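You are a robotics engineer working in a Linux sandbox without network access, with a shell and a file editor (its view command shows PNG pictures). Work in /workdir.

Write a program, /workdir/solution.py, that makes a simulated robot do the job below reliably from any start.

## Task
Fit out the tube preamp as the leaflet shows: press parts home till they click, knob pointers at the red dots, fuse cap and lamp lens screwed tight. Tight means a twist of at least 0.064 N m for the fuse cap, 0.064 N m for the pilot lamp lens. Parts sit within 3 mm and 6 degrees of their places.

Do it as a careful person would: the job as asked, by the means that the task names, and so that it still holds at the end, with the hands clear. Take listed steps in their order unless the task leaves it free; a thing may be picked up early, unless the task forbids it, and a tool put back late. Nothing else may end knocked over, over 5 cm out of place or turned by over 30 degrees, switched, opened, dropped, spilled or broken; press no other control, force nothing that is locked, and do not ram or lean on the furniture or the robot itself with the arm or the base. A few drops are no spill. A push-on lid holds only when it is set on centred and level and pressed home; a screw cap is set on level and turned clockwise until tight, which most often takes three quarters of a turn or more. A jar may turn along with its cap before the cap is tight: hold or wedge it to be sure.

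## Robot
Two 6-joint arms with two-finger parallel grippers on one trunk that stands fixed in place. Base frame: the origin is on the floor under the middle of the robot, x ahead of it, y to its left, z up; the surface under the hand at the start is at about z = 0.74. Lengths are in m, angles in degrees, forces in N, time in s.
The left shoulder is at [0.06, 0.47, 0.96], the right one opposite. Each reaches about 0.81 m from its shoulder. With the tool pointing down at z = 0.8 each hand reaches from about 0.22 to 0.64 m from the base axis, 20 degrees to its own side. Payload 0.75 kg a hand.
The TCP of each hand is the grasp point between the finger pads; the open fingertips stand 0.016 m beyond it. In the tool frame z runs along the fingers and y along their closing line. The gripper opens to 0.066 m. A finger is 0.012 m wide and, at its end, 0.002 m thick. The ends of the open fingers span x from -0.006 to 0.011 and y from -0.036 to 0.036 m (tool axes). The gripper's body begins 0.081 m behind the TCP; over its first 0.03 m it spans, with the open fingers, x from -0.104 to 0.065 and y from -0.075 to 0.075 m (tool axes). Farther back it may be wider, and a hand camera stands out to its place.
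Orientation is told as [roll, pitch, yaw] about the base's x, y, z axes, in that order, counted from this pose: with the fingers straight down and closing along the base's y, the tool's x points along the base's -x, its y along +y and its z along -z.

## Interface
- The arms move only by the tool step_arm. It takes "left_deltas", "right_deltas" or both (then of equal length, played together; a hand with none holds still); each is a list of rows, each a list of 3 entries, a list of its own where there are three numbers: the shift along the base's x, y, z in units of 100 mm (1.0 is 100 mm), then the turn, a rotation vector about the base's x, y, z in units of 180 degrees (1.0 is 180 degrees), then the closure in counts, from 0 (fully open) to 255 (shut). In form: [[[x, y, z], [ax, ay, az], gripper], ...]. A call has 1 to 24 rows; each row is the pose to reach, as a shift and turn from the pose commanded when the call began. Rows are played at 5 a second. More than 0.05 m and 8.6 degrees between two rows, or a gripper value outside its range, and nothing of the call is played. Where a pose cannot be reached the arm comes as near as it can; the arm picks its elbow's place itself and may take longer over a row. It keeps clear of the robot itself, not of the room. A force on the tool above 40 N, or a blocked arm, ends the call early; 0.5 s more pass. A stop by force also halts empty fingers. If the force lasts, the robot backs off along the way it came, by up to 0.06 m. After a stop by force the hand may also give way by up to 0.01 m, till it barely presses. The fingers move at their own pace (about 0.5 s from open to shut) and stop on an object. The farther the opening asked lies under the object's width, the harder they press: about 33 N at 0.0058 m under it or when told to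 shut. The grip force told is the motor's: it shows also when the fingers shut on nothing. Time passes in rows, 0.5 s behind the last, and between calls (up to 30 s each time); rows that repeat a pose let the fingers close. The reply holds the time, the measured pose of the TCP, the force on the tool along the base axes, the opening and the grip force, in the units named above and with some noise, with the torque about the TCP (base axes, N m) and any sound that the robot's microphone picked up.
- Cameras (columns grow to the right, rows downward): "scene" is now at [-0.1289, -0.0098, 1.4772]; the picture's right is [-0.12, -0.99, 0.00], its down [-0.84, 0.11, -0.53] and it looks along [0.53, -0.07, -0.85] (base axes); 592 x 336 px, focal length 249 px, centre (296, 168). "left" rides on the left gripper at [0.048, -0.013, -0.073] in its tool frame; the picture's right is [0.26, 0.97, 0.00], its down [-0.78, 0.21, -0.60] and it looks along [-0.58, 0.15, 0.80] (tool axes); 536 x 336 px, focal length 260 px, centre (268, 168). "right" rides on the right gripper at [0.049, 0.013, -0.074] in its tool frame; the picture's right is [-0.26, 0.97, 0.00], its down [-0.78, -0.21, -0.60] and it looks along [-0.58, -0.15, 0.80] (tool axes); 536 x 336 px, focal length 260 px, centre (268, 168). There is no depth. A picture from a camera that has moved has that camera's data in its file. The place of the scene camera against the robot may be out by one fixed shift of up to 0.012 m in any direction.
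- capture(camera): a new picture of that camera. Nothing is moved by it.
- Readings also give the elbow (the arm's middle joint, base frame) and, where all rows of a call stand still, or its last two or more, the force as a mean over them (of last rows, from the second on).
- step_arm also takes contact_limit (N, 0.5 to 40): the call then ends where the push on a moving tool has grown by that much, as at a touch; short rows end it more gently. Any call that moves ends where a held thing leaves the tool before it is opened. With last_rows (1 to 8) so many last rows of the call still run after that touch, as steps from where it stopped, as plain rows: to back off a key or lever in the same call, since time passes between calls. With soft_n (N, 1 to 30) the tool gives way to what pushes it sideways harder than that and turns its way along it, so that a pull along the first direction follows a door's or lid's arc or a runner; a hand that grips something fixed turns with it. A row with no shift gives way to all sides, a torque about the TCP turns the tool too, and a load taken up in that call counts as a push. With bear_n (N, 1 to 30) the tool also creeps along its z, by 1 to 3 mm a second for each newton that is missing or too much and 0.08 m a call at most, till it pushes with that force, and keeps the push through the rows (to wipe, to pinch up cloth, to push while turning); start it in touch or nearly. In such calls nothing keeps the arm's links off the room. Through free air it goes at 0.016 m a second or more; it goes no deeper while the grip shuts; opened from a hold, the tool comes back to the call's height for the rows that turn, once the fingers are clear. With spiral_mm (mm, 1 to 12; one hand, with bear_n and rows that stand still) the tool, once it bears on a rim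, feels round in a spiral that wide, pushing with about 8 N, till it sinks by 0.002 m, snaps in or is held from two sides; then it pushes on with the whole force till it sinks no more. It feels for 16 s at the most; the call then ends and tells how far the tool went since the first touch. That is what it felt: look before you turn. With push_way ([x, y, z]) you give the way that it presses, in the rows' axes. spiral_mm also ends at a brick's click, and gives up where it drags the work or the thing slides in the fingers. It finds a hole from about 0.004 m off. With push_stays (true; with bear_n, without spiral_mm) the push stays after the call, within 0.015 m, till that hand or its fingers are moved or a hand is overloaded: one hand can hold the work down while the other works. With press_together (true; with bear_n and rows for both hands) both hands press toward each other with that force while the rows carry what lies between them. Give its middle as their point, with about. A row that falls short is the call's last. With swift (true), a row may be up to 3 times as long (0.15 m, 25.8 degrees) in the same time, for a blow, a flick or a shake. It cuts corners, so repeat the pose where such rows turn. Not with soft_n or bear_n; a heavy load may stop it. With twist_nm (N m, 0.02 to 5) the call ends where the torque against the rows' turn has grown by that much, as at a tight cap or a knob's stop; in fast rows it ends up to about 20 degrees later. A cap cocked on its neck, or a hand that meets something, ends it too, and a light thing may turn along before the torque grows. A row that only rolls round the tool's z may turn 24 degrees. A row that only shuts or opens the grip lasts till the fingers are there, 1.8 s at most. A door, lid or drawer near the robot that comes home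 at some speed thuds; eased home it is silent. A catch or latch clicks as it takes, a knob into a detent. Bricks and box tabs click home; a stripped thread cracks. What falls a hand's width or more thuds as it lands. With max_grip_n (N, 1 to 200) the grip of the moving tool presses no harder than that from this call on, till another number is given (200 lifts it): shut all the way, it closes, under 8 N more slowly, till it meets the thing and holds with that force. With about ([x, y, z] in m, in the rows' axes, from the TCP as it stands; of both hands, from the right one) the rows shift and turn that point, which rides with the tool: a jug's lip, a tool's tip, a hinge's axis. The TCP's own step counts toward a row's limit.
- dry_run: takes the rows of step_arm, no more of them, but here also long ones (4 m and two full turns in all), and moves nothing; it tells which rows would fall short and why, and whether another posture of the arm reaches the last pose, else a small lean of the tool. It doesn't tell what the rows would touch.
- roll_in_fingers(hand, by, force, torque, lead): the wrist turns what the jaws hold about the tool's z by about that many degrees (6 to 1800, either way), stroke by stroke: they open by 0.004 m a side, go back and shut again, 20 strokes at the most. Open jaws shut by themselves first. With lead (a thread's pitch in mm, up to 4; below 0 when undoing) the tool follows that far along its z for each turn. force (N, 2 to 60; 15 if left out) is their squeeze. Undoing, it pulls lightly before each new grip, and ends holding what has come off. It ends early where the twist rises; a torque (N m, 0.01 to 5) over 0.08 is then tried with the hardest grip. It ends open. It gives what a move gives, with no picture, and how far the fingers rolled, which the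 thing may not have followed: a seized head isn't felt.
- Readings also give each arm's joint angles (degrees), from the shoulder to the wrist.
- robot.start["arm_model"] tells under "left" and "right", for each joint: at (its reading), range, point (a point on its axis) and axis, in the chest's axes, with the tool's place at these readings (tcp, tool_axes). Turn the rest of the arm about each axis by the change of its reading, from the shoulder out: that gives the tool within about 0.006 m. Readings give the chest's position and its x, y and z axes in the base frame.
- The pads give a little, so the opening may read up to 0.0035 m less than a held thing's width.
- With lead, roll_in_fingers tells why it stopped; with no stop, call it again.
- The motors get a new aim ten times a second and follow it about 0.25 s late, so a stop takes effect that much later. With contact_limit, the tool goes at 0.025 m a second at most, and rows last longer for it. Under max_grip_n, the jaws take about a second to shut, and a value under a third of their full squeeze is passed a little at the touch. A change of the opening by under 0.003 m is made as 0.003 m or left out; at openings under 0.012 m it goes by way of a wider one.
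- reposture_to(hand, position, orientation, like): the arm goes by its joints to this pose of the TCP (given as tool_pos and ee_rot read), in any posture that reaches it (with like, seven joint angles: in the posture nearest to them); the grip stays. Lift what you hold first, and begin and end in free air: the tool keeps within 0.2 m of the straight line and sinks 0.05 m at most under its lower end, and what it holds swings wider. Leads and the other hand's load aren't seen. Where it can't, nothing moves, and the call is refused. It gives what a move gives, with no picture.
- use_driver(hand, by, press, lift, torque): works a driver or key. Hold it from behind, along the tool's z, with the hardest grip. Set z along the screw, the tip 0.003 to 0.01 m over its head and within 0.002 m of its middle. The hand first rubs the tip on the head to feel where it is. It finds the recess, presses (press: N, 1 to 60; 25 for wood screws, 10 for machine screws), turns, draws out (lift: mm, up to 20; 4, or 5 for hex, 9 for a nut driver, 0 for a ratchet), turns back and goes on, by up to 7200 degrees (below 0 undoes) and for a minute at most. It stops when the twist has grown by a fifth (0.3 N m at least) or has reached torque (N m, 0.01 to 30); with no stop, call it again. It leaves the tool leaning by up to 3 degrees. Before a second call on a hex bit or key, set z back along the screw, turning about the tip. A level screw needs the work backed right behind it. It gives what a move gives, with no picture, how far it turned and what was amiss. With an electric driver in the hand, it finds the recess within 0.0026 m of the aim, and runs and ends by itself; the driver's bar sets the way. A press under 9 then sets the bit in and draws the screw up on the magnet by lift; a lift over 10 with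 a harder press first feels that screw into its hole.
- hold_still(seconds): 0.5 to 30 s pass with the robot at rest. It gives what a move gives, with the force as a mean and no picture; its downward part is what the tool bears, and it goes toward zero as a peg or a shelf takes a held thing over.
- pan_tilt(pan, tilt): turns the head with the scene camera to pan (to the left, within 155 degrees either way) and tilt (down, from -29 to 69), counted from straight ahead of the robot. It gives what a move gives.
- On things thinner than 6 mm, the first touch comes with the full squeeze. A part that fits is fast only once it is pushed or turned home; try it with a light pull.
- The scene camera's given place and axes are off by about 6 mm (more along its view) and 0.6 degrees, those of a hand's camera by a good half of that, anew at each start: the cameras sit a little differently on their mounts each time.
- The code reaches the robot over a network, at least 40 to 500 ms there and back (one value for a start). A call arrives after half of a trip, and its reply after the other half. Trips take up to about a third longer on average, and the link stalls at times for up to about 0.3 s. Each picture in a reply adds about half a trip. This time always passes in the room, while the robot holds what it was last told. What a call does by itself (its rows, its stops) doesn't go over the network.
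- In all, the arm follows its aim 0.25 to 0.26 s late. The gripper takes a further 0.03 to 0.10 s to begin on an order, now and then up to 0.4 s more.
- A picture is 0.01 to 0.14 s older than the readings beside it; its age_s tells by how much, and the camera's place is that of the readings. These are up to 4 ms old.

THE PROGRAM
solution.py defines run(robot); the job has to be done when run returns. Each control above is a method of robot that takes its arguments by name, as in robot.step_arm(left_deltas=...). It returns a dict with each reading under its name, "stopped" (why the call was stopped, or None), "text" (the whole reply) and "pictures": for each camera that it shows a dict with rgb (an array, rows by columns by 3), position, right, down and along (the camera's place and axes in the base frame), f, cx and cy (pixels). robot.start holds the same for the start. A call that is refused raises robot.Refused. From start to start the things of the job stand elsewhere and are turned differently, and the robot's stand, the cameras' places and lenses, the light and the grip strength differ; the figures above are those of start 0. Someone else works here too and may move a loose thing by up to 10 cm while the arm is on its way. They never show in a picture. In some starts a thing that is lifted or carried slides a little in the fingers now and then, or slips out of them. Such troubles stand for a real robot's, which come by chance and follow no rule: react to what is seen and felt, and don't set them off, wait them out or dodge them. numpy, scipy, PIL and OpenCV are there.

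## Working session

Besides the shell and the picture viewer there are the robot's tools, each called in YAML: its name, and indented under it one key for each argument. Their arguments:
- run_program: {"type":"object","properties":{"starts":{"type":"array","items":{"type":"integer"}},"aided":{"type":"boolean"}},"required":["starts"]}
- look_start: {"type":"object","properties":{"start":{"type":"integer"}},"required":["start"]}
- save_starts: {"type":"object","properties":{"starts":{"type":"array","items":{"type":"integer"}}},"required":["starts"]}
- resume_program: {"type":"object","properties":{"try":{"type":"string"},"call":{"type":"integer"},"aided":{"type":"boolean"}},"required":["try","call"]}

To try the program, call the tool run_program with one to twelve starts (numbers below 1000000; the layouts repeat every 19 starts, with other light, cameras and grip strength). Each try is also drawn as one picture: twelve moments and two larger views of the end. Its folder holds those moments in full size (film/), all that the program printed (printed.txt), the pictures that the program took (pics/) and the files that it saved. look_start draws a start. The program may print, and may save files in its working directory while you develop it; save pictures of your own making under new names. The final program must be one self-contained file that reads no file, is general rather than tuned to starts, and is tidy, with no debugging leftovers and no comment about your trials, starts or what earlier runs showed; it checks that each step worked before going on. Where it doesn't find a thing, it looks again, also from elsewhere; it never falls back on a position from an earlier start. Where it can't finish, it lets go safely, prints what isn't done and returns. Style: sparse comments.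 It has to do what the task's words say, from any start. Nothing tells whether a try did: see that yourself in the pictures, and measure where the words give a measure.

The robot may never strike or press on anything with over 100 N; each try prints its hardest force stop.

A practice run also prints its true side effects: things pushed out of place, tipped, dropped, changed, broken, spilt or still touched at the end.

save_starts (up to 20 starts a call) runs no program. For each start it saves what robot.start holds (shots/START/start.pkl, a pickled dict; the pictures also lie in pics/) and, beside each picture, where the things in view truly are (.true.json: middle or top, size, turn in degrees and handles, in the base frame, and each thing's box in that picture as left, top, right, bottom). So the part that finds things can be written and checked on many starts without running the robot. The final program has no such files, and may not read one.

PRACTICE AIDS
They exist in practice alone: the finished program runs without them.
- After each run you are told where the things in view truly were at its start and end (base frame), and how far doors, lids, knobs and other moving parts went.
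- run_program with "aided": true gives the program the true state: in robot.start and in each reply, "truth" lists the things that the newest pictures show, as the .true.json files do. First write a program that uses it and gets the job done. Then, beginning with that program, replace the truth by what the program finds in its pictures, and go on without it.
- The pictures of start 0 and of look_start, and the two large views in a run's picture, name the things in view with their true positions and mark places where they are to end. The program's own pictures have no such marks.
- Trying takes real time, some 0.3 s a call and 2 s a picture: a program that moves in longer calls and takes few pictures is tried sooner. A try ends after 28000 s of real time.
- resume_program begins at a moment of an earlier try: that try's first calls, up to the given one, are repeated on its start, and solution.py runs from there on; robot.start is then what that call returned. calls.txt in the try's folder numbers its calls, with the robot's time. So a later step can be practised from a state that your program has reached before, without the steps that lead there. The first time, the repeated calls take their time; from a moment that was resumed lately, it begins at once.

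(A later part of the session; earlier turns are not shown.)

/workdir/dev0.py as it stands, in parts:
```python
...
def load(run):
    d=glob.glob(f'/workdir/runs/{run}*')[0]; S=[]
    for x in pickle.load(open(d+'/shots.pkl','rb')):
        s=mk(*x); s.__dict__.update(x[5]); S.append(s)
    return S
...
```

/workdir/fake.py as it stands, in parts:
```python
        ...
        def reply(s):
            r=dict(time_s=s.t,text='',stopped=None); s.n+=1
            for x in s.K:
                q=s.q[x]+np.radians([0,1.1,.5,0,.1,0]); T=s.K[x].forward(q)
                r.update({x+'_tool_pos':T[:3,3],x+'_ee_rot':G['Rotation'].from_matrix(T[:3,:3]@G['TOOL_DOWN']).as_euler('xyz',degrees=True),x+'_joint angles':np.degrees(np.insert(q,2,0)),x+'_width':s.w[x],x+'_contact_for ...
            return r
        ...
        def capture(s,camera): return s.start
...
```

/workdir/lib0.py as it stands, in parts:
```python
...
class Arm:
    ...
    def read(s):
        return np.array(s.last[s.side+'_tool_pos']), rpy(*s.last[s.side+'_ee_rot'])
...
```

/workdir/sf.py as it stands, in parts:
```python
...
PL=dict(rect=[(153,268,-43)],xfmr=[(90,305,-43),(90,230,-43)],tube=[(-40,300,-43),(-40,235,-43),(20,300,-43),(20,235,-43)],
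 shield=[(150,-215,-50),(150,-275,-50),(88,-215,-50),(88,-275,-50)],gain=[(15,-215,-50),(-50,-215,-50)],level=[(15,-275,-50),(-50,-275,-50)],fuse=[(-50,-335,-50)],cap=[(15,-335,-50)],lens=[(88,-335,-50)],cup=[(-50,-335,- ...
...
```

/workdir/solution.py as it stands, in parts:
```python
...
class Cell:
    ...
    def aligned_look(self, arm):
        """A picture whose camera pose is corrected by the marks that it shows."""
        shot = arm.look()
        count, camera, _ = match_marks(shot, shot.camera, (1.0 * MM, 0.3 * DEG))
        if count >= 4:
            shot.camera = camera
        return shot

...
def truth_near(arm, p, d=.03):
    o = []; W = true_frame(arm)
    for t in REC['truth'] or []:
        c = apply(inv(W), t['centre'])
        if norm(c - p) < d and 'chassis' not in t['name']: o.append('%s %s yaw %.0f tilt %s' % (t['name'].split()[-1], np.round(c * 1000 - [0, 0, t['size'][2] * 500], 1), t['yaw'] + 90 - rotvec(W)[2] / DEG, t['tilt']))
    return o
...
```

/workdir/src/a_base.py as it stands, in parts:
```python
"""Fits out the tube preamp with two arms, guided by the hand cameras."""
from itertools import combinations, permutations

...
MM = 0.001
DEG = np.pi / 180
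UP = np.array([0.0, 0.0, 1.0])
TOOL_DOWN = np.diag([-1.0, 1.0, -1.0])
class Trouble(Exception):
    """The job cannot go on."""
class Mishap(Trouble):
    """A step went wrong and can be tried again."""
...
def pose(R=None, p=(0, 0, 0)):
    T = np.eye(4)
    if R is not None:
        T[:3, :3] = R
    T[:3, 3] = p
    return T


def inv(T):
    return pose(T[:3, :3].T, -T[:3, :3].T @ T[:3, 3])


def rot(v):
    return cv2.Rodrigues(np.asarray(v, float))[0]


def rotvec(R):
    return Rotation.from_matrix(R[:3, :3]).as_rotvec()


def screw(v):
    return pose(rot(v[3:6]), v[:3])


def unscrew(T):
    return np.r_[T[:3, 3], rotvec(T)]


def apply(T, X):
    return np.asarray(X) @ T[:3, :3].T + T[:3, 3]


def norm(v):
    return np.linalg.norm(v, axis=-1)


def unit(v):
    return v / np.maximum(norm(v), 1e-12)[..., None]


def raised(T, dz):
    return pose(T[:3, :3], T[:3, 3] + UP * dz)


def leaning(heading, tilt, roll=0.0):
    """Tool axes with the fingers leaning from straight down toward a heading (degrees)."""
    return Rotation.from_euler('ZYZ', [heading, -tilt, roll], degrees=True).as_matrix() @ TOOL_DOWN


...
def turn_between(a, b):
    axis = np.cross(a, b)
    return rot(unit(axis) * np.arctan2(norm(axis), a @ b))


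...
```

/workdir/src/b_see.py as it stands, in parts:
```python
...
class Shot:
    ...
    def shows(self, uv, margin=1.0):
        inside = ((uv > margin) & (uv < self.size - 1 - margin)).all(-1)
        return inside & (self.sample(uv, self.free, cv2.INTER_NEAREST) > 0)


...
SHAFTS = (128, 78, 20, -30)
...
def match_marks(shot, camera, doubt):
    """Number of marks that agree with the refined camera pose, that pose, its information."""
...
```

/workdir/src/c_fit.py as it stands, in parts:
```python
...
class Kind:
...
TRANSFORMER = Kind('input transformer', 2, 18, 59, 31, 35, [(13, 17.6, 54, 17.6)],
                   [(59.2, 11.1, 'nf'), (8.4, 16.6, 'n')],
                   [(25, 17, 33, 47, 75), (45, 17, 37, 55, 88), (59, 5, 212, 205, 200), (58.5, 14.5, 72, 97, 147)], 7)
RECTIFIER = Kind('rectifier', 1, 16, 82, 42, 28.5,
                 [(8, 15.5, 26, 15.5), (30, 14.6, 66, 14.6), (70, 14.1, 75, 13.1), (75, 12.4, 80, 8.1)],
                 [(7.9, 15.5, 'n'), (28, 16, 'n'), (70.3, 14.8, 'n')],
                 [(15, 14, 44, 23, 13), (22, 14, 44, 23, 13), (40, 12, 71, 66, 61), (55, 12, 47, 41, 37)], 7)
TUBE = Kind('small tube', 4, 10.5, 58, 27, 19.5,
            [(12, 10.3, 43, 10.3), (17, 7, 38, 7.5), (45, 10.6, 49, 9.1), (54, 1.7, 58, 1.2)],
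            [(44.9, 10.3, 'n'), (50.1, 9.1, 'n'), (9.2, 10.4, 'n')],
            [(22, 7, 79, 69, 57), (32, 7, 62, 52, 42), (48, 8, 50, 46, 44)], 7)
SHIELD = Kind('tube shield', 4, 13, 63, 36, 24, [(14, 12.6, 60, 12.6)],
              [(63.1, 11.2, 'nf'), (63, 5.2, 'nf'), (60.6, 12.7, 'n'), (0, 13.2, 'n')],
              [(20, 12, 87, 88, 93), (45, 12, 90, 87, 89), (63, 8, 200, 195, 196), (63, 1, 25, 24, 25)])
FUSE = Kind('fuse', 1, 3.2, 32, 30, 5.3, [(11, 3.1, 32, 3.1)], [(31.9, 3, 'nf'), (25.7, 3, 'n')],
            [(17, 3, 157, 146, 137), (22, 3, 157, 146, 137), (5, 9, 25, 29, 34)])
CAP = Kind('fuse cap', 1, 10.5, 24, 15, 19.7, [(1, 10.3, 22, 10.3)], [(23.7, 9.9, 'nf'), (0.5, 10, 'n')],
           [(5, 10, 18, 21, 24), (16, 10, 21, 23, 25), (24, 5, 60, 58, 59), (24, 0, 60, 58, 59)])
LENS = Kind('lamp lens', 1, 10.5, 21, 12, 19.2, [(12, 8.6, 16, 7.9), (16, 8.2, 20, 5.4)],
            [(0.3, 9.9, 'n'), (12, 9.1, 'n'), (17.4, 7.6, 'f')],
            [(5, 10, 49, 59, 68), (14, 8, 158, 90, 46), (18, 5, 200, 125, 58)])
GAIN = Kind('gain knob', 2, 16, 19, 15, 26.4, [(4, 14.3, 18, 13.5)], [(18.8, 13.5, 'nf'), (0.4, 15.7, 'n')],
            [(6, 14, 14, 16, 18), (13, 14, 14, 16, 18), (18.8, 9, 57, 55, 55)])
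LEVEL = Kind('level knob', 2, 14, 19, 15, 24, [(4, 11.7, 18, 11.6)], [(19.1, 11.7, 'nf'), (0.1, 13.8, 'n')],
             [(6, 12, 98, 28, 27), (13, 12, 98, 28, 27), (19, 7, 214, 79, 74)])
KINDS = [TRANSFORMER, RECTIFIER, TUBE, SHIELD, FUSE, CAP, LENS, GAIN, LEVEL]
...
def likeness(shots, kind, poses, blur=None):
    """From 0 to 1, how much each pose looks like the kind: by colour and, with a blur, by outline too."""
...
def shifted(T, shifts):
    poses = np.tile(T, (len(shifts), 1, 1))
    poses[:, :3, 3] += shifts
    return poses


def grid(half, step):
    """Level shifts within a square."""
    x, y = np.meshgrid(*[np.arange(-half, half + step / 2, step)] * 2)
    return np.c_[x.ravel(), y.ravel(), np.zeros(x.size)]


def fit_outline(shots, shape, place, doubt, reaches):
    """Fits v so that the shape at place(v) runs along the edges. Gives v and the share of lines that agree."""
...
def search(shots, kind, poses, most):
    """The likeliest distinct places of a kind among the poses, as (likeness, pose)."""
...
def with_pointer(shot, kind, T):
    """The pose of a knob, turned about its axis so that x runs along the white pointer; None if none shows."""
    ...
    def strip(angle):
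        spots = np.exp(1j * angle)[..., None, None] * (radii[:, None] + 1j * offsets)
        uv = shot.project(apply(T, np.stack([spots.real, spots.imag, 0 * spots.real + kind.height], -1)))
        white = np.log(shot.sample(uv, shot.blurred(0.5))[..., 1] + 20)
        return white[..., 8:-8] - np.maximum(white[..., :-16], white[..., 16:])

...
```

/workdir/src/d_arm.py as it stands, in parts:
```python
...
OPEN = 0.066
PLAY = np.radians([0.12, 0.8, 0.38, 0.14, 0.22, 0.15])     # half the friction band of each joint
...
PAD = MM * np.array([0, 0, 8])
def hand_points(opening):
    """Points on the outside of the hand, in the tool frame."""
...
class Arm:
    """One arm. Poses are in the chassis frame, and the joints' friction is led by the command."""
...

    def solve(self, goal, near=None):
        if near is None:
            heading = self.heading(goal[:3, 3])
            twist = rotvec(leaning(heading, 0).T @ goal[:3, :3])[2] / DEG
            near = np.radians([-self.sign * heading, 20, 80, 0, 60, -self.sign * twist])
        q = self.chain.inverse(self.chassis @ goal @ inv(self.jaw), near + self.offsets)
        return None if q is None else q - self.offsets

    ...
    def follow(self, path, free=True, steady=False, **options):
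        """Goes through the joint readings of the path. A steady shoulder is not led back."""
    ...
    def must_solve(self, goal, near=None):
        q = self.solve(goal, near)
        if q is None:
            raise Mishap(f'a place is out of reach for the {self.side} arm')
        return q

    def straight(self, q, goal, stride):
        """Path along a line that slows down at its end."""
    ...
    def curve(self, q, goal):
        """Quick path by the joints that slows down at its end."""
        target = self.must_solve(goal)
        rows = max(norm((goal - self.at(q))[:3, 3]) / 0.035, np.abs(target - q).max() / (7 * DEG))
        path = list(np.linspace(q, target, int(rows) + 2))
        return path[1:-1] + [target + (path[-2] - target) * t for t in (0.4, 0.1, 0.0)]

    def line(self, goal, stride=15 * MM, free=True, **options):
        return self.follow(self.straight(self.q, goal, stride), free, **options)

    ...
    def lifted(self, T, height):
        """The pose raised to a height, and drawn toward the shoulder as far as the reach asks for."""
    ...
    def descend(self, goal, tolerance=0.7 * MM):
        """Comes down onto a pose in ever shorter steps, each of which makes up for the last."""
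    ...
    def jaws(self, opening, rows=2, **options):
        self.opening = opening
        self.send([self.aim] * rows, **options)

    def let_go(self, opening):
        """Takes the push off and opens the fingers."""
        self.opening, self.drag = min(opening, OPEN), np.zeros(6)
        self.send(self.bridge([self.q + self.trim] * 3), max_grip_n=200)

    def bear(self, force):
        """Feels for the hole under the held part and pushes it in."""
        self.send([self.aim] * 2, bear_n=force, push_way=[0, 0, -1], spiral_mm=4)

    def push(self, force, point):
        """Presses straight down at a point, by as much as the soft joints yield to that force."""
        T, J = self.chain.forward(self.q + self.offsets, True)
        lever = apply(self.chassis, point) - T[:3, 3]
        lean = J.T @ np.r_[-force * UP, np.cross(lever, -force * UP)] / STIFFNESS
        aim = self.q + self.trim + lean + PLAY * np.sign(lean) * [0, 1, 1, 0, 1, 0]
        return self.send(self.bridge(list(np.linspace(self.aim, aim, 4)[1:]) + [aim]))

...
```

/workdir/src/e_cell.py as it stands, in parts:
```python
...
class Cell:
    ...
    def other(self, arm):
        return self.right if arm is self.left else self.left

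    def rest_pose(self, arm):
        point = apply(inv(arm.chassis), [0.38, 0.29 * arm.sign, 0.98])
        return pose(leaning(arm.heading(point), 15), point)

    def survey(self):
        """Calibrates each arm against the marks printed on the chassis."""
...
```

```bash
cd /workdir && cat > src/f_plan.py <<'E'


# ---------------------------------------------------------------- what stands where

class Seat:
    """A place on the chassis; entry is the height of the part's foot where it first touches. Given in mm."""

    def __init__(self, name, kind, x, y, z, entry, radius=0):
        self.name, self.kind, self.entry, self.radius = name, kind, entry * MM, radius * MM
        self.pose = pose(None, MM * np.array([x, y, z]))

    def at(self, height):
        return raised(self.pose, height - self.pose[2, 3])


class Part:
    """A part with the pose of its foot; x is along a knob's pointer or a plug's key."""

    def __init__(self, kind, T):
        self.kind, self.pose, self.seated = kind, T, False


VALVES = [('V4', -22), ('V3', 28), ('V2', 78), ('V1', 128)]
SEATS = ([Seat('RECTIFIER', RECTIFIER, 62, -22, 1, 8, 15), Seat('INPUT 2', TRANSFORMER, 62, 50, 1, 8, 15),
          Seat('INPUT 1', TRANSFORMER, 62, 115, 1, 8, 15)]
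         + [Seat(name, TUBE, 2, y, 1, 8, 12) for name, y in VALVES]
         + [Seat(name, SHIELD, 2, y, 0.5, 59) for name, y in VALVES]
         + [Seat('FUSE', FUSE, -58, -131, 0, 20, 10), Seat('POWER', LENS, -58, -83, 4, 14, 8),
            Seat('FUSE', CAP, -58, -131, 15, 32)]
         + [Seat(name, kind, -62, y, 3, 12, 4) for name, kind, y in
            zip(('GAIN 1', 'LEVEL 1', 'GAIN 2', 'LEVEL 2'), (GAIN, LEVEL, GAIN, LEVEL), SHAFTS)])
KNOBS, SCREWED = (GAIN, LEVEL), (CAP, LENS)
KEYED = KNOBS + (TRANSFORMER, RECTIFIER)
# Heights that a foot can stand at: table, mat, the rack's holes, the rack, the top plate.
LEVELS = TABLE, MAT, HOLES, RACK, PLATE = MM * np.array([-62, -50, -43, -36, 0])
# The chassis, a little low so that fingertips may come near its top, and its mains transformer.
BLOCKS = MM * np.array([((-97, -162, -60), (97, 162, -4)), ((19, -151, 0), (101, -69, 63))])
TILTS = np.arange(0, 41, 4)
GAP, STROKE = 15 * MM, 90


def yaw_of(T):
    return np.arctan2(T[1, 0], T[0, 0]) / DEG


def grasp_pose(kind, T, heading, tilt):
    """Tool pose that has the pads on the axis of a standing part."""
    return pose(leaning(heading, tilt), T[:3, 3] + UP * kind.grip) @ pose(None, -PAD)


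def part_points(kind):
    angle, z = np.meshgrid(np.radians(np.arange(0, 360, 30)), np.linspace(0, kind.height, 5))
    return np.c_[kind.radius * np.cos(angle.ravel()), kind.radius * np.sin(angle.ravel()), z.ravel()]


def clearance(points, parts):
    """Least distance of each set of points from the chassis and the parts."""
    gaps = [np.maximum(low - points, points - high).max(-1).min(-1) for low, high in BLOCKS]
    posts = [(seat.at(0), seat.radius, seat.entry) for seat in SEATS if seat.radius]
    low, high = points.reshape(-1, 3).min(0), points.reshape(-1, 3).max(0)
    for T, radius, height in posts + [(part.pose, part.kind.radius, part.kind.height) for part in parts]:
        if np.maximum(low - T[:3, 3], T[:3, 3] - high).max() < height + 0.04:
            own = (points - T[:3, 3]) @ T[:3, :3]
            gaps.append(np.maximum(np.hypot(own[..., 0], own[..., 1]) - radius,
                                   np.abs(own[..., 2] - height / 2) - height / 2).min(-1))
    return np.min(gaps, 0)


def merits(poses, opening, parts):
    """Room round the hand at each tool pose, in mm up to what is ample; far below zero where there is none."""
    hand = hand_points(opening)
    room = clearance(np.array([apply(T, hand) for T in poses]), parts) / MM
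    return np.where(room > 1.5, np.minimum(room, 10), -1000)


def grips(arm, kind, T, parts, headings, turning=0):
    """Merit of each tilt and heading for a grip on a part that stands at T and may have to be turned there."""
    turns = np.arange(0, turning + 1, 30)
    room = np.array([merits([grasp_pose(kind, T, heading - turn, tilt) for heading in headings for turn in turns],
                            kind.width + GAP, parts) for tilt in TILTS])
    aside = np.abs(headings - turning / 2 - arm.heading(T[:3, 3]))
    return room.reshape(len(TILTS), len(headings), -1).min(2) - 0.04 * aside - 1000 * (aside > 85) - 0.08 * TILTS[:, None]


def plan_move(arm, part, goal, others, keyed, turning=0):
    """Tool poses for taking a standing part and for putting it at the goal, or None."""
    kind, natural = part.kind, arm.heading(part.pose[:3, 3])
    takes = 10 * round(natural / 10) + np.arange(-80, 81, 10)
    if keyed:
        puts = takes + yaw_of(goal @ inv(part.pose))
    else:
        puts = arm.heading(goal[:3, 3]) + turning / 2 + np.arange(-80, 81, 10)
    merit = grips(arm, kind, part.pose, others, takes)[:, :, None] + grips(arm, kind, goal, others, puts, turning)[:, None]
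    merit -= 1000 * keyed * (1 - np.eye(len(takes)))

    @cache
    def reached(putting, heading, tilt):
        poses = [grasp_pose(kind, goal if putting else part.pose, heading - turn, tilt) for turn in {0, putting * turning}]
        return all(arm.reaches(T, 10) and arm.reaches(raised(T, 0.07), 3) for T in poses)

    for index in np.argsort(-merit, axis=None)[:(merit > -100).sum()]:
        t, i, j = np.unravel_index(index, merit.shape)
        if reached(True, puts[j], TILTS[t]) and reached(False, takes[i], TILTS[t]):
            return grasp_pose(kind, part.pose, takes[i], TILTS[t]), grasp_pose(kind, goal, puts[j], TILTS[t])
    return None
E
sed -i 's/^from itertools import combinations, permutations/from functools import cache\nfrom itertools import combinations, permutations/' src/a_base.py
cat > src/g_job.py <<'E'


# ---------------------------------------------------------------- the job

# Views of the parts beside the chassis: the point looked at and its distance in mm, then rise and turn in degrees.
STOCK_VIEWS = [((0, 270, -30), 280, 57, 0), ((10, 245, -30), 270, 54, 40), ((10, 255, -30), 270, 54, -40),
               ((120, 265, -20), 240, 48, 0)]
RELAYS = MM * np.array([(-185, y) for y in (-50, -100, 0, -150, 50)])


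class Job(Cell):
    """Fits the parts one by one, and looks at the outcome of each step."""

    def __init__(self, robot):
        super().__init__(robot)
        self.parts, self.done, self.arm = [], [], self.left
        self.load = self.held = None
        self.bias = np.eye(4)

    def others(self, part):
        return [other for other in self.parts if other is not part]

    # ------------------------------------------------------------ moving

    def use(self, arm):
        if arm is not self.arm:
            self.travel(self.rest_pose(self.arm))
            self.arm = arm

    def travel(self, goal):
        """Up, across and down to a tool pose, just high enough to clear everything."""
        arm = self.arm
        if arm.astray:
            arm.rise(0.02)
        points = hand_points(max(arm.opening, arm.width))
        if self.load:
            points = np.r_[points, apply(self.held, part_points(self.load.kind))]
        for height in np.arange(min(arm.tool[2, 3], goal[2, 3], 0.2), 0.21, 8 * MM):
            up = arm.straight(arm.q, arm.lifted(arm.tool, height), 20 * MM)
            across = arm.curve(up[-1], arm.lifted(goal, height))
            swept = np.array([apply(arm.at(q), points) for q in np.linspace(up[-1], across[-1], 3 * len(across))])
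            if min(clearance(swept, self.others(self.load)).min(), swept[..., 2].min() - RACK) > 13 * MM:
                break
        down = arm.straight(across[-1], goal, 15 * MM) if height > goal[2, 3] else []
        if not arm.follow(up + across + down):
            raise Mishap('the arm met something on its way')

    def place_hand(self, goal):
        """Comes down onto a tool pose, with the error that the last picture showed taken off."""
        self.arm.descend(inv(self.bias) @ goal)

    # ------------------------------------------------------------ looking

    def look(self):
        """A picture whose camera pose is corrected by the marks that it shows."""
        shot = self.arm.look()
        count, camera, _ = match_marks(shot, shot.camera, (1.0 * MM, 0.3 * DEG))
        self.bias = camera @ inv(shot.camera) if count >= 4 else np.eye(4)
        shot.camera = self.bias @ shot.camera
        return shot

    @property
    def tool(self):
        return self.bias @ self.arm.tool

    def view(self, target, distance, rise, turn):
        arm = self.arm
        heading = arm.heading(target) + turn
        R = leaning(heading, 57 - rise)
        goal = pose(R, target - distance * leaning(heading, 90 - rise)[:, 2] - R @ arm.mount[:3, 3])
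        arm.opening = OPEN
        self.travel(arm.lifted(goal, 0))
        return self.look()

    def stand(self, shots, kind, T):
        """Refined pose of a standing part, on the level that suits it, and the share of its lines that agree."""
        reaches = (8, 5, 3, 2) if norm((shots[0].camera - T)[:3, 3]) < 0.13 else (4, 2.5, 1.5)
        shift, _ = fit_outline(shots, kind.shape, lambda v: pose(None, v) @ T, [4 * MM] * 3, reaches)
        T = pose(None, shift) @ T
        T[2, 3] = LEVELS[np.abs(LEVELS - T[2, 3]).argmin()]
        shift, share = fit_outline(shots, kind.shape, lambda v: pose(None, (*v, 0)) @ T, [3 * MM] * 2, reaches[1:])
        T = pose(None, (*shift, 0)) @ T
        for shot in shots if kind in KNOBS else ():
            turned = with_pointer(shot, kind, T)
            T = T if turned is None else turned
        return T, share

    def take_stock(self, arm):
        """Finds the loose parts on this arm's side of the chassis."""
        self.use(arm)
        shots = [self.view(MM * np.array(target) * [1, arm.sign, 1], distance * MM, rise, turn)
                 for target, distance, rise, turn in STOCK_VIEWS]
        self.parts = [part for part in self.parts if part.seated or part.pose[1, 3] * arm.sign < 0.16]
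        poses = np.concatenate([shifted(pose(None, (0.04, 0.315 * arm.sign, z)), grid(0.15, 3 * MM)) for z in (MAT, HOLES)])

        def missing(kind):
            return kind.count - sum(part.kind is kind for part in self.parts)

        found = [(score, kind, T) for kind in KINDS if missing(kind)
                 for score, T in search(shots, kind, poses, missing(kind) + 2)]
        for score, kind, T in sorted(found, key=lambda entry: -entry[0]):
            if score > 0.39 and missing(kind) and clearance(apply(T, [UP * 0.01]), self.parts) > kind.radius:
                self.parts.append(Part(kind, self.stand(shots, kind, T)[0]))

    def locate(self, part):
        """Looks at a part from near by. Gives how far it is from where it was thought to be."""
        shots, before = [self.look()], part.pose
        found = search(shots, part.kind, shifted(before, grid(21 * MM, 1.5 * MM)), 1)
        score, T = found[0] if found else (0, before)
        T, share = self.stand(shots, part.kind, T)
        say('locate %.2f %.2f' % (score, share), (T - before)[:3, 3] / MM, 'yaw %.0f' % yaw_of(T), truth_of(self, part.kind, T))  #dev
        if score < 0.25 or share < 0.3:
            self.parts.remove(part)
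            raise Mishap(f'a {part.kind.name} is no longer where it was')
        part.pose = T
        return norm((T - before)[:3, 3])

    def see_load(self):
        """Finds how the held part lies in the fingers now, and gives its pose."""
        shot, part = self.look(), self.load
        self.check_load()
        pad, held = self.tool @ pose(None, PAD), pose(None, -PAD) @ self.held
        slides = np.mgrid[-6:6.1:1.5, 0:1, -6:15.1:1.5, 0:1, -18:18.1:3, 0:1].reshape(6, -1).T * np.repeat([MM, DEG], 3)
        scores = likeness([shot], part.kind, np.array([pad @ screw(v) @ held for v in slides]), 2.0)
        slide = slides[(scores - 0.006 * norm(slides / np.repeat([MM, 3 * DEG], 3))).argmax()]
        held = screw(slide) @ held
        v, share = fit_outline([shot], part.kind.shape, lambda v: pad @ screw(np.r_[v, 0]) @ held,
                               [2 * MM, 0.6 * MM, 2 * MM, 0.7 * DEG, 2 * DEG], (6, 4, 3, 2))
        T = pad @ screw(np.r_[v, 0]) @ held
        if part.kind in KNOBS:
            turned = with_pointer(shot, part.kind, T)
            T = T if turned is None else turned
        say('load %.2f %.2f' % (scores.max(), share), 'moved', unscrew(inv(self.tool) @ T @ inv(self.held)) / np.repeat([MM, DEG], 3), 'bias', (self.tool - self.arm.tool)[:3, 3] / MM, truth_of(self, part.kind, T))  #dev
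        self.held, part.pose = inv(self.tool) @ T, T
        return T

    def check_load(self):
        part = self.load
        if self.arm.width < 0.5 * part.kind.width:
            self.parts.remove(part)
            self.load = None
            raise Mishap(f'a {part.kind.name} has left the fingers')

    # ------------------------------------------------------------ taking and putting

    def take(self, part, grasp):
        """Grips a standing part and lifts it. False if it stands too far from where the grasp was planned."""
        arm, kind = self.arm, part.kind
        grasp = pose(None, -part.pose[:3, 3]) @ grasp
        arm.opening = kind.width + GAP
        tag('pre')  #dev
        self.travel(raised(pose(None, part.pose[:3, 3]) @ grasp, 0.045))
        if self.locate(part) > 6 * MM:
            return False
        tag('at')  #dev
        for _ in range(3):
            self.place_hand(pose(None, part.pose[:3, 3]) @ grasp)
            moved = self.locate(part)
            error = (self.tool - pose(None, part.pose[:3, 3]) @ grasp)[:3, 3]
            say('grasp error', error / MM)  #dev
            if moved < 6 * MM and norm(error[:2]) < 2 * MM and abs(error[2]) < 3.5 * MM:
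                break
            arm.rise(0.02)
        else:
            return False
        arm.jaws(0, 3, max_grip_n=12 if kind is FUSE else 200)
        self.load, self.held = part, inv(self.tool) @ part.pose
        axis = self.held[:3, 2]
        self.held[:3, :3] = turn_between(axis, unit(axis * [1, 0, 1])) @ self.held[:3, :3]
        self.held[1, 3] = 0
        say('width %.1f' % (arm.width / MM))  #dev
        self.check_load()
        tag('lift')  #dev
        arm.line(raised(arm.tool, 0.02), 4 * MM)
        self.check_load()
        return True

    def hold_at(self, goal, put):
        """Carries the load to a pose in free air; a part without a key is turned as suits the planned tool pose."""
        arm, kind = self.arm, self.load.kind

        def tool_goal():
            turn = 0 if kind in KEYED and goal[2, 3] > PLATE else yaw_of(put @ self.held @ inv(goal)) * DEG
            return goal @ pose(rot(UP * turn)) @ inv(self.held)

        tag('high')  #dev
        self.travel(raised(tool_goal(), 0.02))
        self.check_load()
        self.see_load()
        tag('hover')  #dev
        for attempt in range(4):
            if attempt:
                arm.rise(0.014)
            self.place_hand(tool_goal())
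            error = unscrew(inv(tool_goal() @ self.held) @ self.see_load()) if 0 else None  #dev
            T = self.see_load()
            error = unscrew(inv(tool_goal() @ self.held) @ T)
            say('hover error', error / np.repeat([MM, DEG], 3))  #dev
            if norm(error[:2]) < (1.2 + 0.4 * attempt) * MM and norm(error[3:]) < (2 + 0.5 * attempt) * DEG:
                return
        raise Mishap(f'the {kind.name} could not be held over its place')

    def release(self):
        self.arm.let_go(self.load.kind.width + GAP)
        self.load = None

    def set_down(self, goal, put):
        part = self.load
        self.hold_at(raised(goal, 5 * MM), put)
        tag('set')  #dev
        self.arm.line(raised(self.arm.tool, goal[2, 3] - part.pose[2, 3] - 3 * MM), 3 * MM, free=False, steady=True)
        part.pose = pose(rot(UP * yaw_of(part.pose) * DEG), np.r_[part.pose[:2, 3], goal[2, 3]])
        self.release()
        self.arm.rise(part.kind.height - part.kind.grip + 0.015)

    def relay(self, part, seat):
        """Puts a part on the table in front of the chassis, where both arms reach it."""
        others = self.others(part)
        spots = [spot for spot in RELAYS if clearance(np.array([[*spot, TABLE + 0.01]]), others) > 0.04]
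        for turn in sorted(range(-160, 181, 20), key=abs) if part.kind in KEYED else (0,):
            for spot in spots[:2]:
                for arm in sorted(self.arms, key=lambda arm: -arm.sign * part.pose[1, 3]):
                    goal = pose(rot(UP * turn * DEG), (*spot, TABLE))
                    move = plan_move(arm, part, goal, others, part.kind in KEYED)
                    if move:
                        self.use(arm)
                        say('relay', describe(move))  #dev
                        if self.take(part, move[0]):
                            self.set_down(goal, move[1])
                        return
        raise Trouble(f'a {part.kind.name} stands where no hand can take it')

    # ------------------------------------------------------------ fitting

    def latched(self):
        return self.arm.heard.count('snap') > self.arm.heard.count('pop')

    def enter(self, seat, put):
        """Brings the load into its seat far enough to be let go of."""
        arm, kind = self.arm, seat.kind
        depth = {SHIELD: 26 * MM, FUSE: 6 * MM, CAP: 24 * MM}.get(kind)
        for _ in range(4):
            self.hold_at(seat.at(seat.entry + 4 * MM), put)
            tag('down')  #dev
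            if depth:
                arm.line(raised(arm.tool, depth - self.load.pose[2, 3]), 4 * MM, free=False, steady=True)
            if not depth or kind is CAP or (self.tool @ self.held)[2, 3] > depth + 6 * MM:
                arm.bear(5 if depth or kind in SCREWED else 18)
            self.check_load()
            foot = self.see_load()[:3, 3]
            say('entered', (foot - seat.pose[:3, 3]) / MM, 'F', arm.force)  #dev
            if self.latched() or (foot[2] < (seat.entry + seat.pose[2, 3]) / 2 + MM and norm((foot - seat.pose[:3, 3])[:2]) < 3 * MM):
                return
            arm.rise(seat.entry + 0.02 - foot[2])
        raise Mishap(f'the {kind.name} does not go in at {seat.name}')

    def press_home(self, seat):
        """Presses on the top of a part with the fingertips until it clicks."""
        arm, kind = self.arm, seat.kind
        top = seat.pose[:3, 3] + UP * (kind.height - 6.5 * MM * (kind is TUBE))
        headings = arm.heading(top) + np.arange(-60, 61, 15)
        poses = [pose(leaning(heading, tilt), top) @ pose(None, (-5 * MM * (tilt > 0), 0, -16.5 * MM))
                 for tilt in TILTS for heading in headings]
        merit = merits(poses, 12 * MM, [part for part in self.parts if norm((part.pose - seat.pose)[:2, 3]) > 0.01])
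        merit -= (0.2 * TILTS[:, None] + 0.04 * np.abs(headings - arm.heading(top))).ravel()
        goal = next(poses[k] for k in np.argsort(-merit) if arm.reaches(poses[k], 10))
        tag('press')  #dev
        arm.jaws(12 * MM)
        self.travel(raised(goal, 0.025))
        self.look()
        self.place_hand(raised(goal, 8 * MM))
        arm.line(inv(self.bias) @ goal, 3 * MM, free=False, steady=True)
        for force in (8, 16, 23, 29, 34):
            pushed = arm.push(force, top)
            say('push', force, (self.tool - goal)[:3, 3] / MM, arm.force)  #dev
            if self.latched() or not pushed:
                break
        arm.let_go(12 * MM)
        arm.rise(0.02)

    def screw_tight(self, seat):
        """Turns the load clockwise, stroke by stroke, until it twice resists with more than the twist asked for."""
        arm, part = self.arm, self.load
        axis, stops = inv(self.bias) @ seat.pose, 0
        tilt = np.arccos(-self.tool[2, 2]) / DEG
        heading = yaw_of(self.tool @ TOOL_DOWN)
        tag('screw')  #dev
        for _ in range(28):
            if arm.astray:
                arm.aim = arm.q + arm.trim + PLAY * [0, 1, 0, 0, 0, 0]
                arm.send([arm.aim])
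            start, q, path = arm.tool, arm.q, []
            for angle in np.linspace(0, STROKE, 16)[1:]:
                q = arm.must_solve(raised(axis @ pose(rot(-UP * angle * DEG)) @ inv(axis) @ start, -4 * MM), q)
                path.append(q)
            stopped = not arm.follow(path, False, twist_nm=0.12)
            say('stroke %.0f' % yaw_of(arm.tool @ inv(start)), 'wound %.2f' % ((arm.aim - arm.q)[5] / DEG), arm.torque * 100, arm.force, 'w %.1f' % (arm.width / MM), (self.tool @ self.held - seat.pose)[:3, 3] / MM)  #dev
            stops = stops + 1 if stopped else 0
            self.release()
            if stops == 2:
                return
            arm.rise(0.014)
            grasp = grasp_pose(part.kind, part.pose, heading, tilt)
            arm.line(raised(grasp, 0.014))
            self.place_hand(grasp)
            part.pose = self.inspect(part, seat)
            arm.jaws(0, 3)
            self.load, self.held = part, inv(self.tool) @ part.pose
            self.check_load()
        raise Trouble(f'the {part.kind.name} does not come tight')

    def inspect(self, part, seat):
        """Pose of a part that has been let go of in its seat."""
        shot, kind = self.look(), part.kind
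        nearby = shifted(seat.pose, UP * MM * np.arange(-6, 9.0)[:, None])
        scores = likeness([shot], kind, nearby, 1.5)
        T = nearby[scores.argmax()]
        v, share = fit_outline([shot], kind.shape, lambda v: T @ screw(np.r_[v, 0]), [0.7 * MM, 0.7 * MM, 3 * MM, DEG, DEG], (4, 3, 2))
        T = T @ screw(np.r_[v, 0])
        if kind in KNOBS:
            turned = with_pointer(shot, kind, T)
            T = T if turned is None else turned
        say('inspect %.2f %.2f' % (scores.max(), share), unscrew(inv(seat.pose) @ T) / np.repeat([MM, DEG], 3), truth_of(self, kind, T))  #dev
        return T

    def install(self, part, seat, move):
        arm, kind = self.arm, seat.kind
        if not self.take(part, move[0]):
            return False
        arm.heard = ''
        self.enter(seat, move[1])
        if kind in SCREWED:
            part.pose = seat.pose
            self.screw_tight(seat)
        else:
            self.release()
        part.pose = seat.pose
        arm.rise(kind.height - kind.grip + 0.02)
        tag('after')  #dev
        self.inspect(part, seat)
        if kind not in SCREWED + (FUSE,) and not self.latched():
            self.press_home(seat)
            self.inspect(part, seat) if 0 else None  #dev
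        part.seated = True
        return True

    def fit(self, seat):
        """Gets a part of the right kind into the seat, by way of the table if no arm reaches both."""
        kind = seat.kind
        for _ in range(8):
            step(seat)  #dev
            try:
                loose = [part for part in self.parts if part.kind is kind and not part.seated]
                if not loose:
                    for arm in (self.arm, self.other(self.arm)):
                        self.take_stock(arm)
                    continue
                part = min(loose, key=lambda part: part.pose[0, 3] + 0.3 * abs(part.pose[1, 3]))
                for arm in sorted(self.arms, key=lambda arm: -arm.sign * seat.pose[1, 3]):
                    move = plan_move(arm, part, seat.pose, self.others(part), kind in KEYED, STROKE * (kind in SCREWED))
                    if move:
                        self.use(arm)
                        say('move', describe(move))  #dev
                        if self.install(part, seat, move):
                            return
                        break
                else:
                    self.relay(part, seat)
            except Mishap as why:
                print(f'{seat.name}: {why}')
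                if self.load:
                    self.release()
                self.arm.rise(0.03)
                self.take_stock(self.arm)
        raise Trouble(f'no {kind.name} could be fitted at {seat.name}')


def run(robot):
    job = Job(robot)
    job.survey()
    for seat in SEATS:
        try:  #dev
            job.fit(seat)
        except Trouble as why: print('GAVE UP', why); job.parts = [p for p in job.parts if p.seated or p.kind is not seat.kind] + [p for p in job.parts if not p.seated and p.kind is seat.kind][1:]  #dev
    job.travel(job.rest_pose(job.arm))
    final_truth(job)  #dev
E
sed -i '/if 0 else None  #dev/d' src/g_job.py
cat > devrec.py <<'E'


# ---- dev recorder
import pickle, traceback
np.set_printoptions(precision=1, suppress=True, linewidth=220, floatmode='fixed')
REC = dict(shots=[], tag='', step='', truth=None, t=0, log=[], job=None)
LOG = open('log.txt', 'w')
def say(*a): print('%4.0f %-18s' % (REC['t'], REC['step'] + ':' + REC['tag']), *a, file=LOG, flush=True)
_print = print
def print(*a, **k):
    if not k: say('PRINT', *a)
    _print(*a, **k)
def tag(t): REC['tag'] = t
def step(seat): REC['step'] = seat.kind.name.split()[-1] + ' ' + seat.name.replace(' ', ''); REC['tag'] = ''
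def describe(move): return REC['job'].arm.side + ' ' + ' '.join('%s h%.0f t%.0f' % ((T[:3, 3] / MM).round().astype(int), yaw_of(T @ TOOL_DOWN), np.arccos(-T[2, 2]) / DEG) for T in move)
_look, _note, _send, _init = Arm.look, Arm.note, Arm.send, Job.__init__
def look(self):
    s = _look(self); j = REC['job']
    REC['shots'].append((s, dict(true=true_frame(self), tag=REC['tag'], step=REC['step'], side=self.side, model=s.camera.copy(), tool=self.tool, width=self.width, t=REC['t'], chassis=self.chassis, truth=REC['truth'],
        held=j.held.copy() if j.load else None, parts=[(p.kind.name, p.pose.copy(), p.seated, p is j.load) for p in j.parts]))); return s
STD = ('time_s', 'left_', 'right_', 'chest', 'head pan', 'left joints', 'right joints', 'stops so', 'picture', 'camera')
def note(self, reply):
    _note(self, reply); REC['t'] = reply['time_s']
    if reply.get('truth') is not None and reply.get('pictures'): REC['truth'] = reply['truth']
    h = ' / '.join(l for l in reply['text'].split('\n') if l.strip() and not l.startswith(STD))
    if h and (self.stopped or reply.get('heard') or not reply.get('pictures')): say('   >>', h.replace('; the commanded pose is now the measured one', ';=').replace('it sank and bears again, or is held from two sides', 'sank')[:300])
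def send(self, aims, **o):
    q0 = self.q; r = _send(self, aims, **o)
    REC['log'].append(dict(side=self.side, tag=REC['step'] + ':' + REC['tag'], t=REC['t'], q0=q0, aims=np.array(aims), q=self.q, drag=self.drag.copy(), trim=self.trim.copy(), F=self.force, M=self.torque, tool=self.tool, w=self.width)); return r
def init(self, robot): REC['job'] = self; _init(self, robot)
Arm.look, Arm.note, Arm.send, Job.__init__ = look, note, send, init
def dump():
    pickle.dump([(s.rgb.astype(np.uint8), s.focal, s.centre, s.camera, s.free > 0, i) for s, i in REC['shots']], open('shots.pkl', 'wb')); pickle.dump(REC['log'], open('log.pkl', 'wb')); pickle.dump(REC.get('extra'), open('extra.pkl', 'wb'))
def true_frame(arm):
    for t in (REC['truth'] or []) + ([] if 'frame' in REC else list(arm.robot.start.get('truth') or [])):
        if 'chassis' in t['name']: REC['frame'] = pose(rot(UP * (t['yaw'] + 90) * DEG), (t['centre'][0], t['centre'][1], .802))
    return REC.get('frame', arm.chassis)
def truth_of(job, kind, T):
    W = true_frame(job.arm); p = apply(T, UP * kind.height / 2); o = []
    for t in REC['truth'] or []:
        c = apply(inv(W), t['centre'])
        if kind.name.split()[-1][:4] in t['name'] and ('shield' in t['name']) == (kind is SHIELD) and norm(c - p) < .025:
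            o.append('| err %s yaw %.0f tilt %s' % ((p - c) / MM, t['yaw'] + 90 - rotvec(W)[2] / DEG, t['tilt']))
    return ' '.join(o)
def final_truth(job):
    job.robot.capture(camera='scene'); _print('end at %.0f s' % REC['t'])
_run = run
def run(robot):
    try: _run(robot)
    except Exception: print(traceback.format_exc())
    finally: dump()
E
cat > t.py <<'E'
# offline check of the planner on the nominal layout
from sf import *
import time
st=pickle.load(open('shots/%s/start.pkl'%sys.argv[1],'rb'))
class R: start=st
c=[t for f in glob.glob('shots/%s/pics/*scene.true.json'%sys.argv[1]) for t in json.load(open(f))['things'] if 'chassis' in t['name']][0]
W=pose(rot(UP*(c['yaw']+90)*DEG),(*c['centre'][:2],.802)); print(W[:3,3],c['yaw']+90)
arms=[Arm(R,s,W) for s in('left','right')]
NM=dict(zip('xfmr rect tube shield fuse cap lens gain level'.split(),KINDS))
parts=[Part(NM[n],pose(None,np.array(p)*MM)) for n in NM for p in PL[n]]
def d(move,k,o): return ' '.join('%s h%.0f t%.0f c%.0f' % ((T[:3, 3] / MM).round().astype(int), yaw_of(T @ TOOL_DOWN), np.arccos(-T[2, 2]) / DEG,merits([T],k.width+GAP,o)[0]) for T in move)
for seat in SEATS:
    k=seat.kind; t=time.time()
    part=min([p for p in parts if p.kind is k and not p.seated],key=lambda part: part.pose[0, 3] + 0.3 * abs(part.pose[1, 3])); o=[p for p in parts if p is not part]
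    for rep in range(2):
        for a in sorted(arms, key=lambda arm: -arm.sign * seat.pose[1, 3]):
            m=plan_move(a,part,seat.pose,o,k in KEYED,STROKE*(k in SCREWED))
            if m: break
        if m: print(seat.name,k.name,a.side,d(m,k,o),'%.1fs'%(time.time()-t)); break
        g=pose(None,(-.185,-.05,TABLE)); m=plan_move(arms[1],part,g,o,k in KEYED); print('    relay',d(m,k,o)); part.pose=g
    part.pose=seat.pose; part.seated=True
E
python3 t.py 3
```

```text
[0.54 0.06 0.8 ] 2.0Traceback (most recent call last):
  File "/workdir/t.py", line 19, in <module>
    if m: print(seat.name,k.name,a.side,d(m,k,o),'%.1fs'%(time.time()-t)); break
                                        ~^^^^^^^
  File "/workdir/t.py", line 11, in d
    def d(move,k,o): return ' '.join('%s h%.0f t%.0f c%.0f' % ((T[:3, 3] / MM).round().astype(int), yaw_of(T @ TOOL_DOWN), np.arccos(-T[2, 2]) / DEG,merits([T],k.width+GAP,o)[0]) for T in move)
                            ~~~~~~~~^^^^^^^^^^^^^^^^^^^^^^^^^^^^^^^^^^^^^^^^^^^^^^^^^^^^^^^^^^^^^^^^^^^^^^^^^^^^^^^^^^^^^^^^^^^^^^^^^^^^^^^^^^^^^^^^^^^^^^^^^^^^^^^^^^^^^^^^^^^^^^^^^^^^^^^^^^^^^
  File "/workdir/t.py", line 11, in <genexpr>
    def d(move,k,o): return ' '.join('%s h%.0f t%.0f c%.0f' % ((T[:3, 3] / MM).round().astype(int), yaw_of(T @ TOOL_DOWN), np.arccos(-T[2, 2]) / DEG,merits([T],k.width+GAP,o)[0]) for T in move)
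                                                                                                           ~~^~~~~~~~~~~
ValueError: matmul: Input operand 1 has a mismatch in its core dimension 0, with gufunc signature (n?,k),(k,m?)->(n?,m?) (size 3 is different from 4)
```

```bash
cd /workdir && sed -i 's/yaw_of(T @ TOOL_DOWN)/yaw_of(T[:3, :3] @ TOOL_DOWN)/' t.py devrec.py && sed -i 's/yaw_of(self.tool @ TOOL_DOWN)/yaw_of(self.tool[:3, :3] @ TOOL_DOWN)/' src/g_job.py && python3 t.py 3; python3 t.py 8 | cut -c1-150
```

```text
[0.54 0.06 0.8 ] 2.0
RECTIFIER rectifier left [150 271   6] h-50 t32 c9 [ 59 -19  50] h-50 t32 c10 1.8s
INPUT 2 input transformer left [ 88 232  -4] h-50 t20 c5 [60 52 40] h-50 t20 c10 0.4s
INPUT 1 input transformer left [ 89 306  -4] h-40 t12 c10 [ 61 116  40] h-40 t12 c10 0.2s
V4 small tube left [-43 235  -8] h0 t20 c10 [  0 -20  36] h-44 t20 c9 1.5s
V3 small tube left [-42 301  -8] h-20 t12 c10 [ 1 29 36] h-41 t12 c9 0.1s
V2 small tube left [ 19 235  -8] h0 t4 c10 [ 2 78 36] h-47 t4 c9 0.2s
V1 small tube left [ 19 300  -8] h-20 t4 c10 [  2 128  36] h-53 t4 c10 0.1s
V4 tube shield right [  87 -219   -7] h70 t32 c3 [ -2 -24  43] h34 t32 c5 0.8s
    relay [  86 -276   -6] h20 t12 c10 [-186  -51  -18] h56 t12 c10
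V3 tube shield left [-186  -49  -18] h-60 t12 c10 [ 1 29 44] h-61 t12 c7 2.6s
[0.52 0.03 0.8 ] 0.0
RECTIFIER rectifier left [150 271   6] h-50 t32 c9 [ 59 -19  50] h-50 t32 c10 1.7s
INPUT 2 input transformer left [ 88 232  -4] h-50 t20 c5 [60 52 40] h-50 t20 c10 0.4s
INPUT 1 input transformer left [ 89 306  -4] h-40 t8 c10 [ 61 116  40] h-40 t8 c10 0.2s
V4 small tube left [-43 235  -8] h0 t20 c10 [  0 -20  36] h-45 t20 c9 1.4s
V3 small tube left [-42 301  -8] h-20 t16 c10 [ 0 29 36] h-42 t16 c9 0.1s
V2 small tube left [ 20 235  -8] h-40 t0 c10 [ 2 78 36] h-48 t0 c9 0.2s
V1 small tube left [ 19 300  -8] h-20 t4 c10 [  2 128  36] h-44 t4 c10 0.1s
V4 tube shield right [  87 -218   -7] h70 t24 c7 [ -1 -24  44] h36 t24 c7 0.4s
    relay [  88 -275   -6] h20 t0 c10 [-185  -50  -18] h59 t0 c10
V3 tube shield left [-186  -49  -18] h-60 t12 c10 [ 1 30 44] h-72 t12 c7 2.3s
    relay [ 148 -218   -7] h60 t28 c2 [-187  -53  -19] h59 t28 c10
V2 tube shield left [-185  -50  -18] h-60 t4 c10 [ 2 78 44] h-58 t4 c9 2.4s
    relay [ 148 -276   -6] h20 t16 c10 [-186  -52  -18] h59 t16 c10
V1 tube shield left [-185  -50  -18] h-60 t0 c10 [  2 128  45] h-54 t0 c9 3.0s
    relay [ -50 -335  -12] h20 t0 c10 [-185  -50  -24] h59 t0 c10
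    relay [-185  -50  -24] h60 t0 c10 [-185  -50  -24] h59 t0 c10
POWER lamp lens right [  88 -335  -30] h20 t0 c10 [-58 -83  24] h91 t0 c9 0.5s
FUSE fuse cap right [  15 -335  -27] h20 t0 c10 [ -58 -131   38] h88 t0 c7 0.4s
    relay [ -50 -215  -27] h50 t4 c10 [-185  -50  -39] h50 t4 c10
GAIN 1 gain knob left [-185  -50  -39] h-40 t0 c10 [-62 128  26] h-40 t0 c10 1.2s
LEVEL 1 level knob right [ -53 -278  -28] h50 t32 c10 [-65  75  25] h50 t32 c10 1.4s
GAIN 2 gain knob right [  13 -217  -27] h40 t20 c10 [-64  18  26] h40 t20 c10 0.6s
LEVEL 2 level knob right [  14 -276  -27] h50 t8 c10 [-63 -31  26] h50 t8 c10 0.2sTraceback (most recent call last):
  File "/workdir/t.py", line 20, in <module>
    g=pose(None,(-.185,-.05,TABLE)); m=plan_move(arms[1],part,g,o,k in KEYED); print('    relay',d(m,k,o)); part.pose=g
                                                                                                 ~^^^^^^^
  File "/workdir/t.py", line 11, in d
    def d(move,k,o): return ' '.join('%s h%.0f t%.0f c%.0f' % ((T[:3, 3] / MM).round().astype(int), yaw_of(T[:3, :3] @ TOOL_DOWN), np.arccos(-T[2, 2]) / DEG,merits([T],k.width+GAP,o)[0]) for T in move)
                                                                                                                                                                                                    ^^^^
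TypeError: 'NoneType' object is not iterable
```

```bash
cd /workdir && python3 - <<'E'
p='src/f_plan.py'; s=open(p).read()
s=s.replace('''    """A place on the chassis; entry is the height of the part's foot where it first touches. Given in mm."""

    def __init__(self, name, kind, x, y, z, entry, radius=0):
        self.name, self.kind, self.entry, self.radius = name, kind, entry * MM, radius * MM
        self.pose = pose(None, MM * np.array([x, y, z]))
''','''    """A place on the chassis, in mm. The part's foot first touches at entry, and is led down to led."""

    def __init__(self, name, kind, x, y, z, entry, radius=0, led=None):
        self.name, self.kind, self.entry, self.radius = name, kind, entry * MM, radius * MM
        self.pose, self.led = pose(None, MM * np.array([x, y, z])), MM * (led or z)
''')
s=s.replace("0.5, 59)","0.5, 59, led=26)").replace("0, 20, 10)","0, 20, 10, led=6)")
s=s.replace("def plan_move(arm, part, goal, others, keyed, turning=0):","def plan_move(arm, part, goal, others, keyed, turning=0, steepest=40):")
s=s.replace("    merit -= 1000 * keyed * (1 - np.eye(len(takes)))\n","    merit -= 1000 * (keyed * (1 - np.eye(len(takes))) + (TILTS > steepest)[:, None, None])\n")
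open(p,'w').write(s)
p='src/g_job.py'; s=open(p).read()
s=s.replace("        depth = {SHIELD: 26 * MM, FUSE: 6 * MM, CAP: 24 * MM}.get(kind)\n","        depth = {SHIELD: seat.led, FUSE: seat.led, CAP: 24 * MM}.get(kind)\n")
s=s.replace("key=lambda part: part.pose[0, 3] + 0.3 * abs(part.pose[1, 3]))","key=lambda part: min(arm.distance(part.pose[:3, 3]) for arm in self.arms))")
s=s.replace("move = plan_move(arm, part, seat.pose, self.others(part), kind in KEYED, STROKE * (kind in SCREWED))","move = plan_move(arm, part, seat.at(seat.led), self.others(part), kind in KEYED, STROKE * (kind in SCREWED), 40 if kind is RECTIFIER else 28)")
open(p,'w').write(s)
p='src/d_arm.py'; s=open(p).read()
s=s.replace('''    def solve(self, goal, near=None):''','''    def distance(self, point):
        return norm(apply(self.chassis, point) - self.chain.points[0])

    def solve(self, goal, near=None):''')
open(p,'w').write(s)
p='t.py'; s=open(p).read()
s=s.replace("key=lambda part: part.pose[0, 3] + 0.3 * abs(part.pose[1, 3]))","key=lambda part: min(arm.distance(part.pose[:3, 3]) for arm in arms))").replace("seat.pose,o,k in KEYED,STROKE*(k in SCREWED))","seat.at(seat.led),o,k in KEYED,STROKE*(k in SCREWED),40 if k is RECTIFIER else 28)")
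open(p,'w').write(s)
E
python3 t.py 3; python3 t.py 8 | cut -c1-150 | tail -n +8
```

```text
[0.54 0.06 0.8 ] 2.0
RECTIFIER rectifier left [150 271   6] h-50 t32 c9 [ 59 -19  50] h-50 t32 c10 1.9s
INPUT 2 input transformer left [ 88 306  -4] h-30 t20 c10 [60 51 40] h-30 t20 c10 0.2s
INPUT 1 input transformer left [ 89 231  -4] h-40 t12 c10 [ 61 116  40] h-40 t12 c10 0.2s
V4 small tube left [-43 301  -8] h-20 t20 c10 [  0 -20  36] h-44 t20 c9 1.1s
V3 small tube left [-42 236  -8] h-20 t12 c10 [ 1 29 36] h-41 t12 c9 0.2s
V2 small tube left [ 19 300  -8] h-20 t4 c10 [ 2 78 36] h-47 t4 c9 0.2s
V1 small tube left [ 19 235  -8] h-20 t4 c10 [  2 128  36] h-53 t4 c10 0.2s
    relay [  87 -276   -6] h30 t12 c10 [-186  -51  -18] h56 t12 c10
V4 tube shield left [-187  -47  -19] h-60 t24 c10 [  0 -20  69] h-44 t24 c9 4.6s
    relay [  86 -217   -7] h50 t24 c10 [-187  -53  -19] h56 t24 c10
V3 tube shield left [-186  -49  -18] h-60 t12 c10 [ 1 29 70] h-41 t12 c9 2.1s
    relay [ 146 -276   -7] h20 t28 c10 [-187  -53  -19] h56 t28 c10
V2 tube shield left [-185  -50  -18] h-60 t4 c10 [ 2 78 70] h-37 t4 c9 3.8s
    relay [ 146 -218   -8] h40 t36 c10 [-188  -54  -20] h56 t36 c10
V1 tube shield left [-185  -50  -18] h-60 t0 c10 [  2 128  70] h-43 t0 c9 3.2s
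FUSE fuse right [ -50 -335  -12] h20 t0 c10 [ -58 -131   44] h41 t0 c6 0.2s
POWER lamp lens right [  86 -336  -30] h20 t12 c10 [-58 -85  24] h89 t12 c9 0.8s
FUSE fuse cap right [  15 -335  -27] h20 t0 c10 [ -58 -131   38] h86 t0 c7 0.4s
    relay [ -50 -215  -27] h50 t4 c10 [-185  -50  -39] h50 t4 c10
GAIN 1 gain knob left [-185  -50  -39] h-40 t0 c10 [-62 128  26] h-40 t0 c10 1.1s
    relay [ -50 -275  -27] h30 t0 c10 [-185  -50  -39] h30 t0 c10
LEVEL 1 level knob left [-185  -50  -39] h-40 t0 c10 [-62  78  26] h-40 t0 c8 2.3s
GAIN 2 gain knob right [  13 -218  -28] h50 t28 c10 [-64  17  25] h50 t28 c10 0.7s
LEVEL 2 level knob right [  14 -277  -27] h60 t20 c10 [-63 -32  26] h60 t20 c10 0.3s
V1 small tube left [ 19 235  -8] h-20 t4 c10 [  2 128  36] h-44 t4 c10 0.2s
V4 tube shield right [  85 -276   -7] h20 t24 c10 [  0 -24  69] h46 t24 c9 0.5s
    relay [  87 -216   -6] h60 t12 c10 [-186  -51  -18] h59 t12 c10
V3 tube shield left [-186  -49  -18] h-60 t12 c10 [ 1 29 70] h-42 t12 c9 2.0s
    relay [ 148 -276   -6] h30 t16 c10 [-186  -52  -18] h59 t16 c10
V2 tube shield left [-185  -50  -18] h-60 t4 c10 [ 2 78 70] h-38 t4 c9 3.2s
    relay [ 148 -217   -7] h50 t24 c10 [-187  -53  -19] h59 t24 c10
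V1 tube shield left [-185  -50  -18] h-60 t0 c10 [  2 128  70] h-34 t0 c9 2.7s
FUSE fuse right [ -50 -335  -12] h20 t0 c10 [ -58 -131   44] h43 t0 c6 0.2s
POWER lamp lens right [  88 -335  -30] h20 t0 c10 [-58 -83  24] h91 t0 c9 0.5s
FUSE fuse cap right [  15 -335  -27] h20 t0 c10 [ -58 -131   38] h88 t0 c7 0.4s
    relay [ -50 -215  -27] h50 t4 c10 [-185  -50  -39] h50 t4 c10
GAIN 1 gain knob left [-185  -50  -39] h-40 t0 c10 [-62 128  26] h-40 t0 c10 1.0s
    relay [ -50 -275  -27] h40 t0 c10 [-185  -50  -39] h40 t0 c10
LEVEL 1 level knob left [-185  -50  -39] h-40 t0 c10 [-62  78  26] h-40 t0 c8 2.0s
GAIN 2 gain knob right [  13 -217  -27] h40 t20 c10 [-64  18  26] h40 t20 c10 0.6s
LEVEL 2 level knob right [  14 -276  -27] h50 t8 c10 [-63 -31  26] h50 t8 c10 0.2s
```

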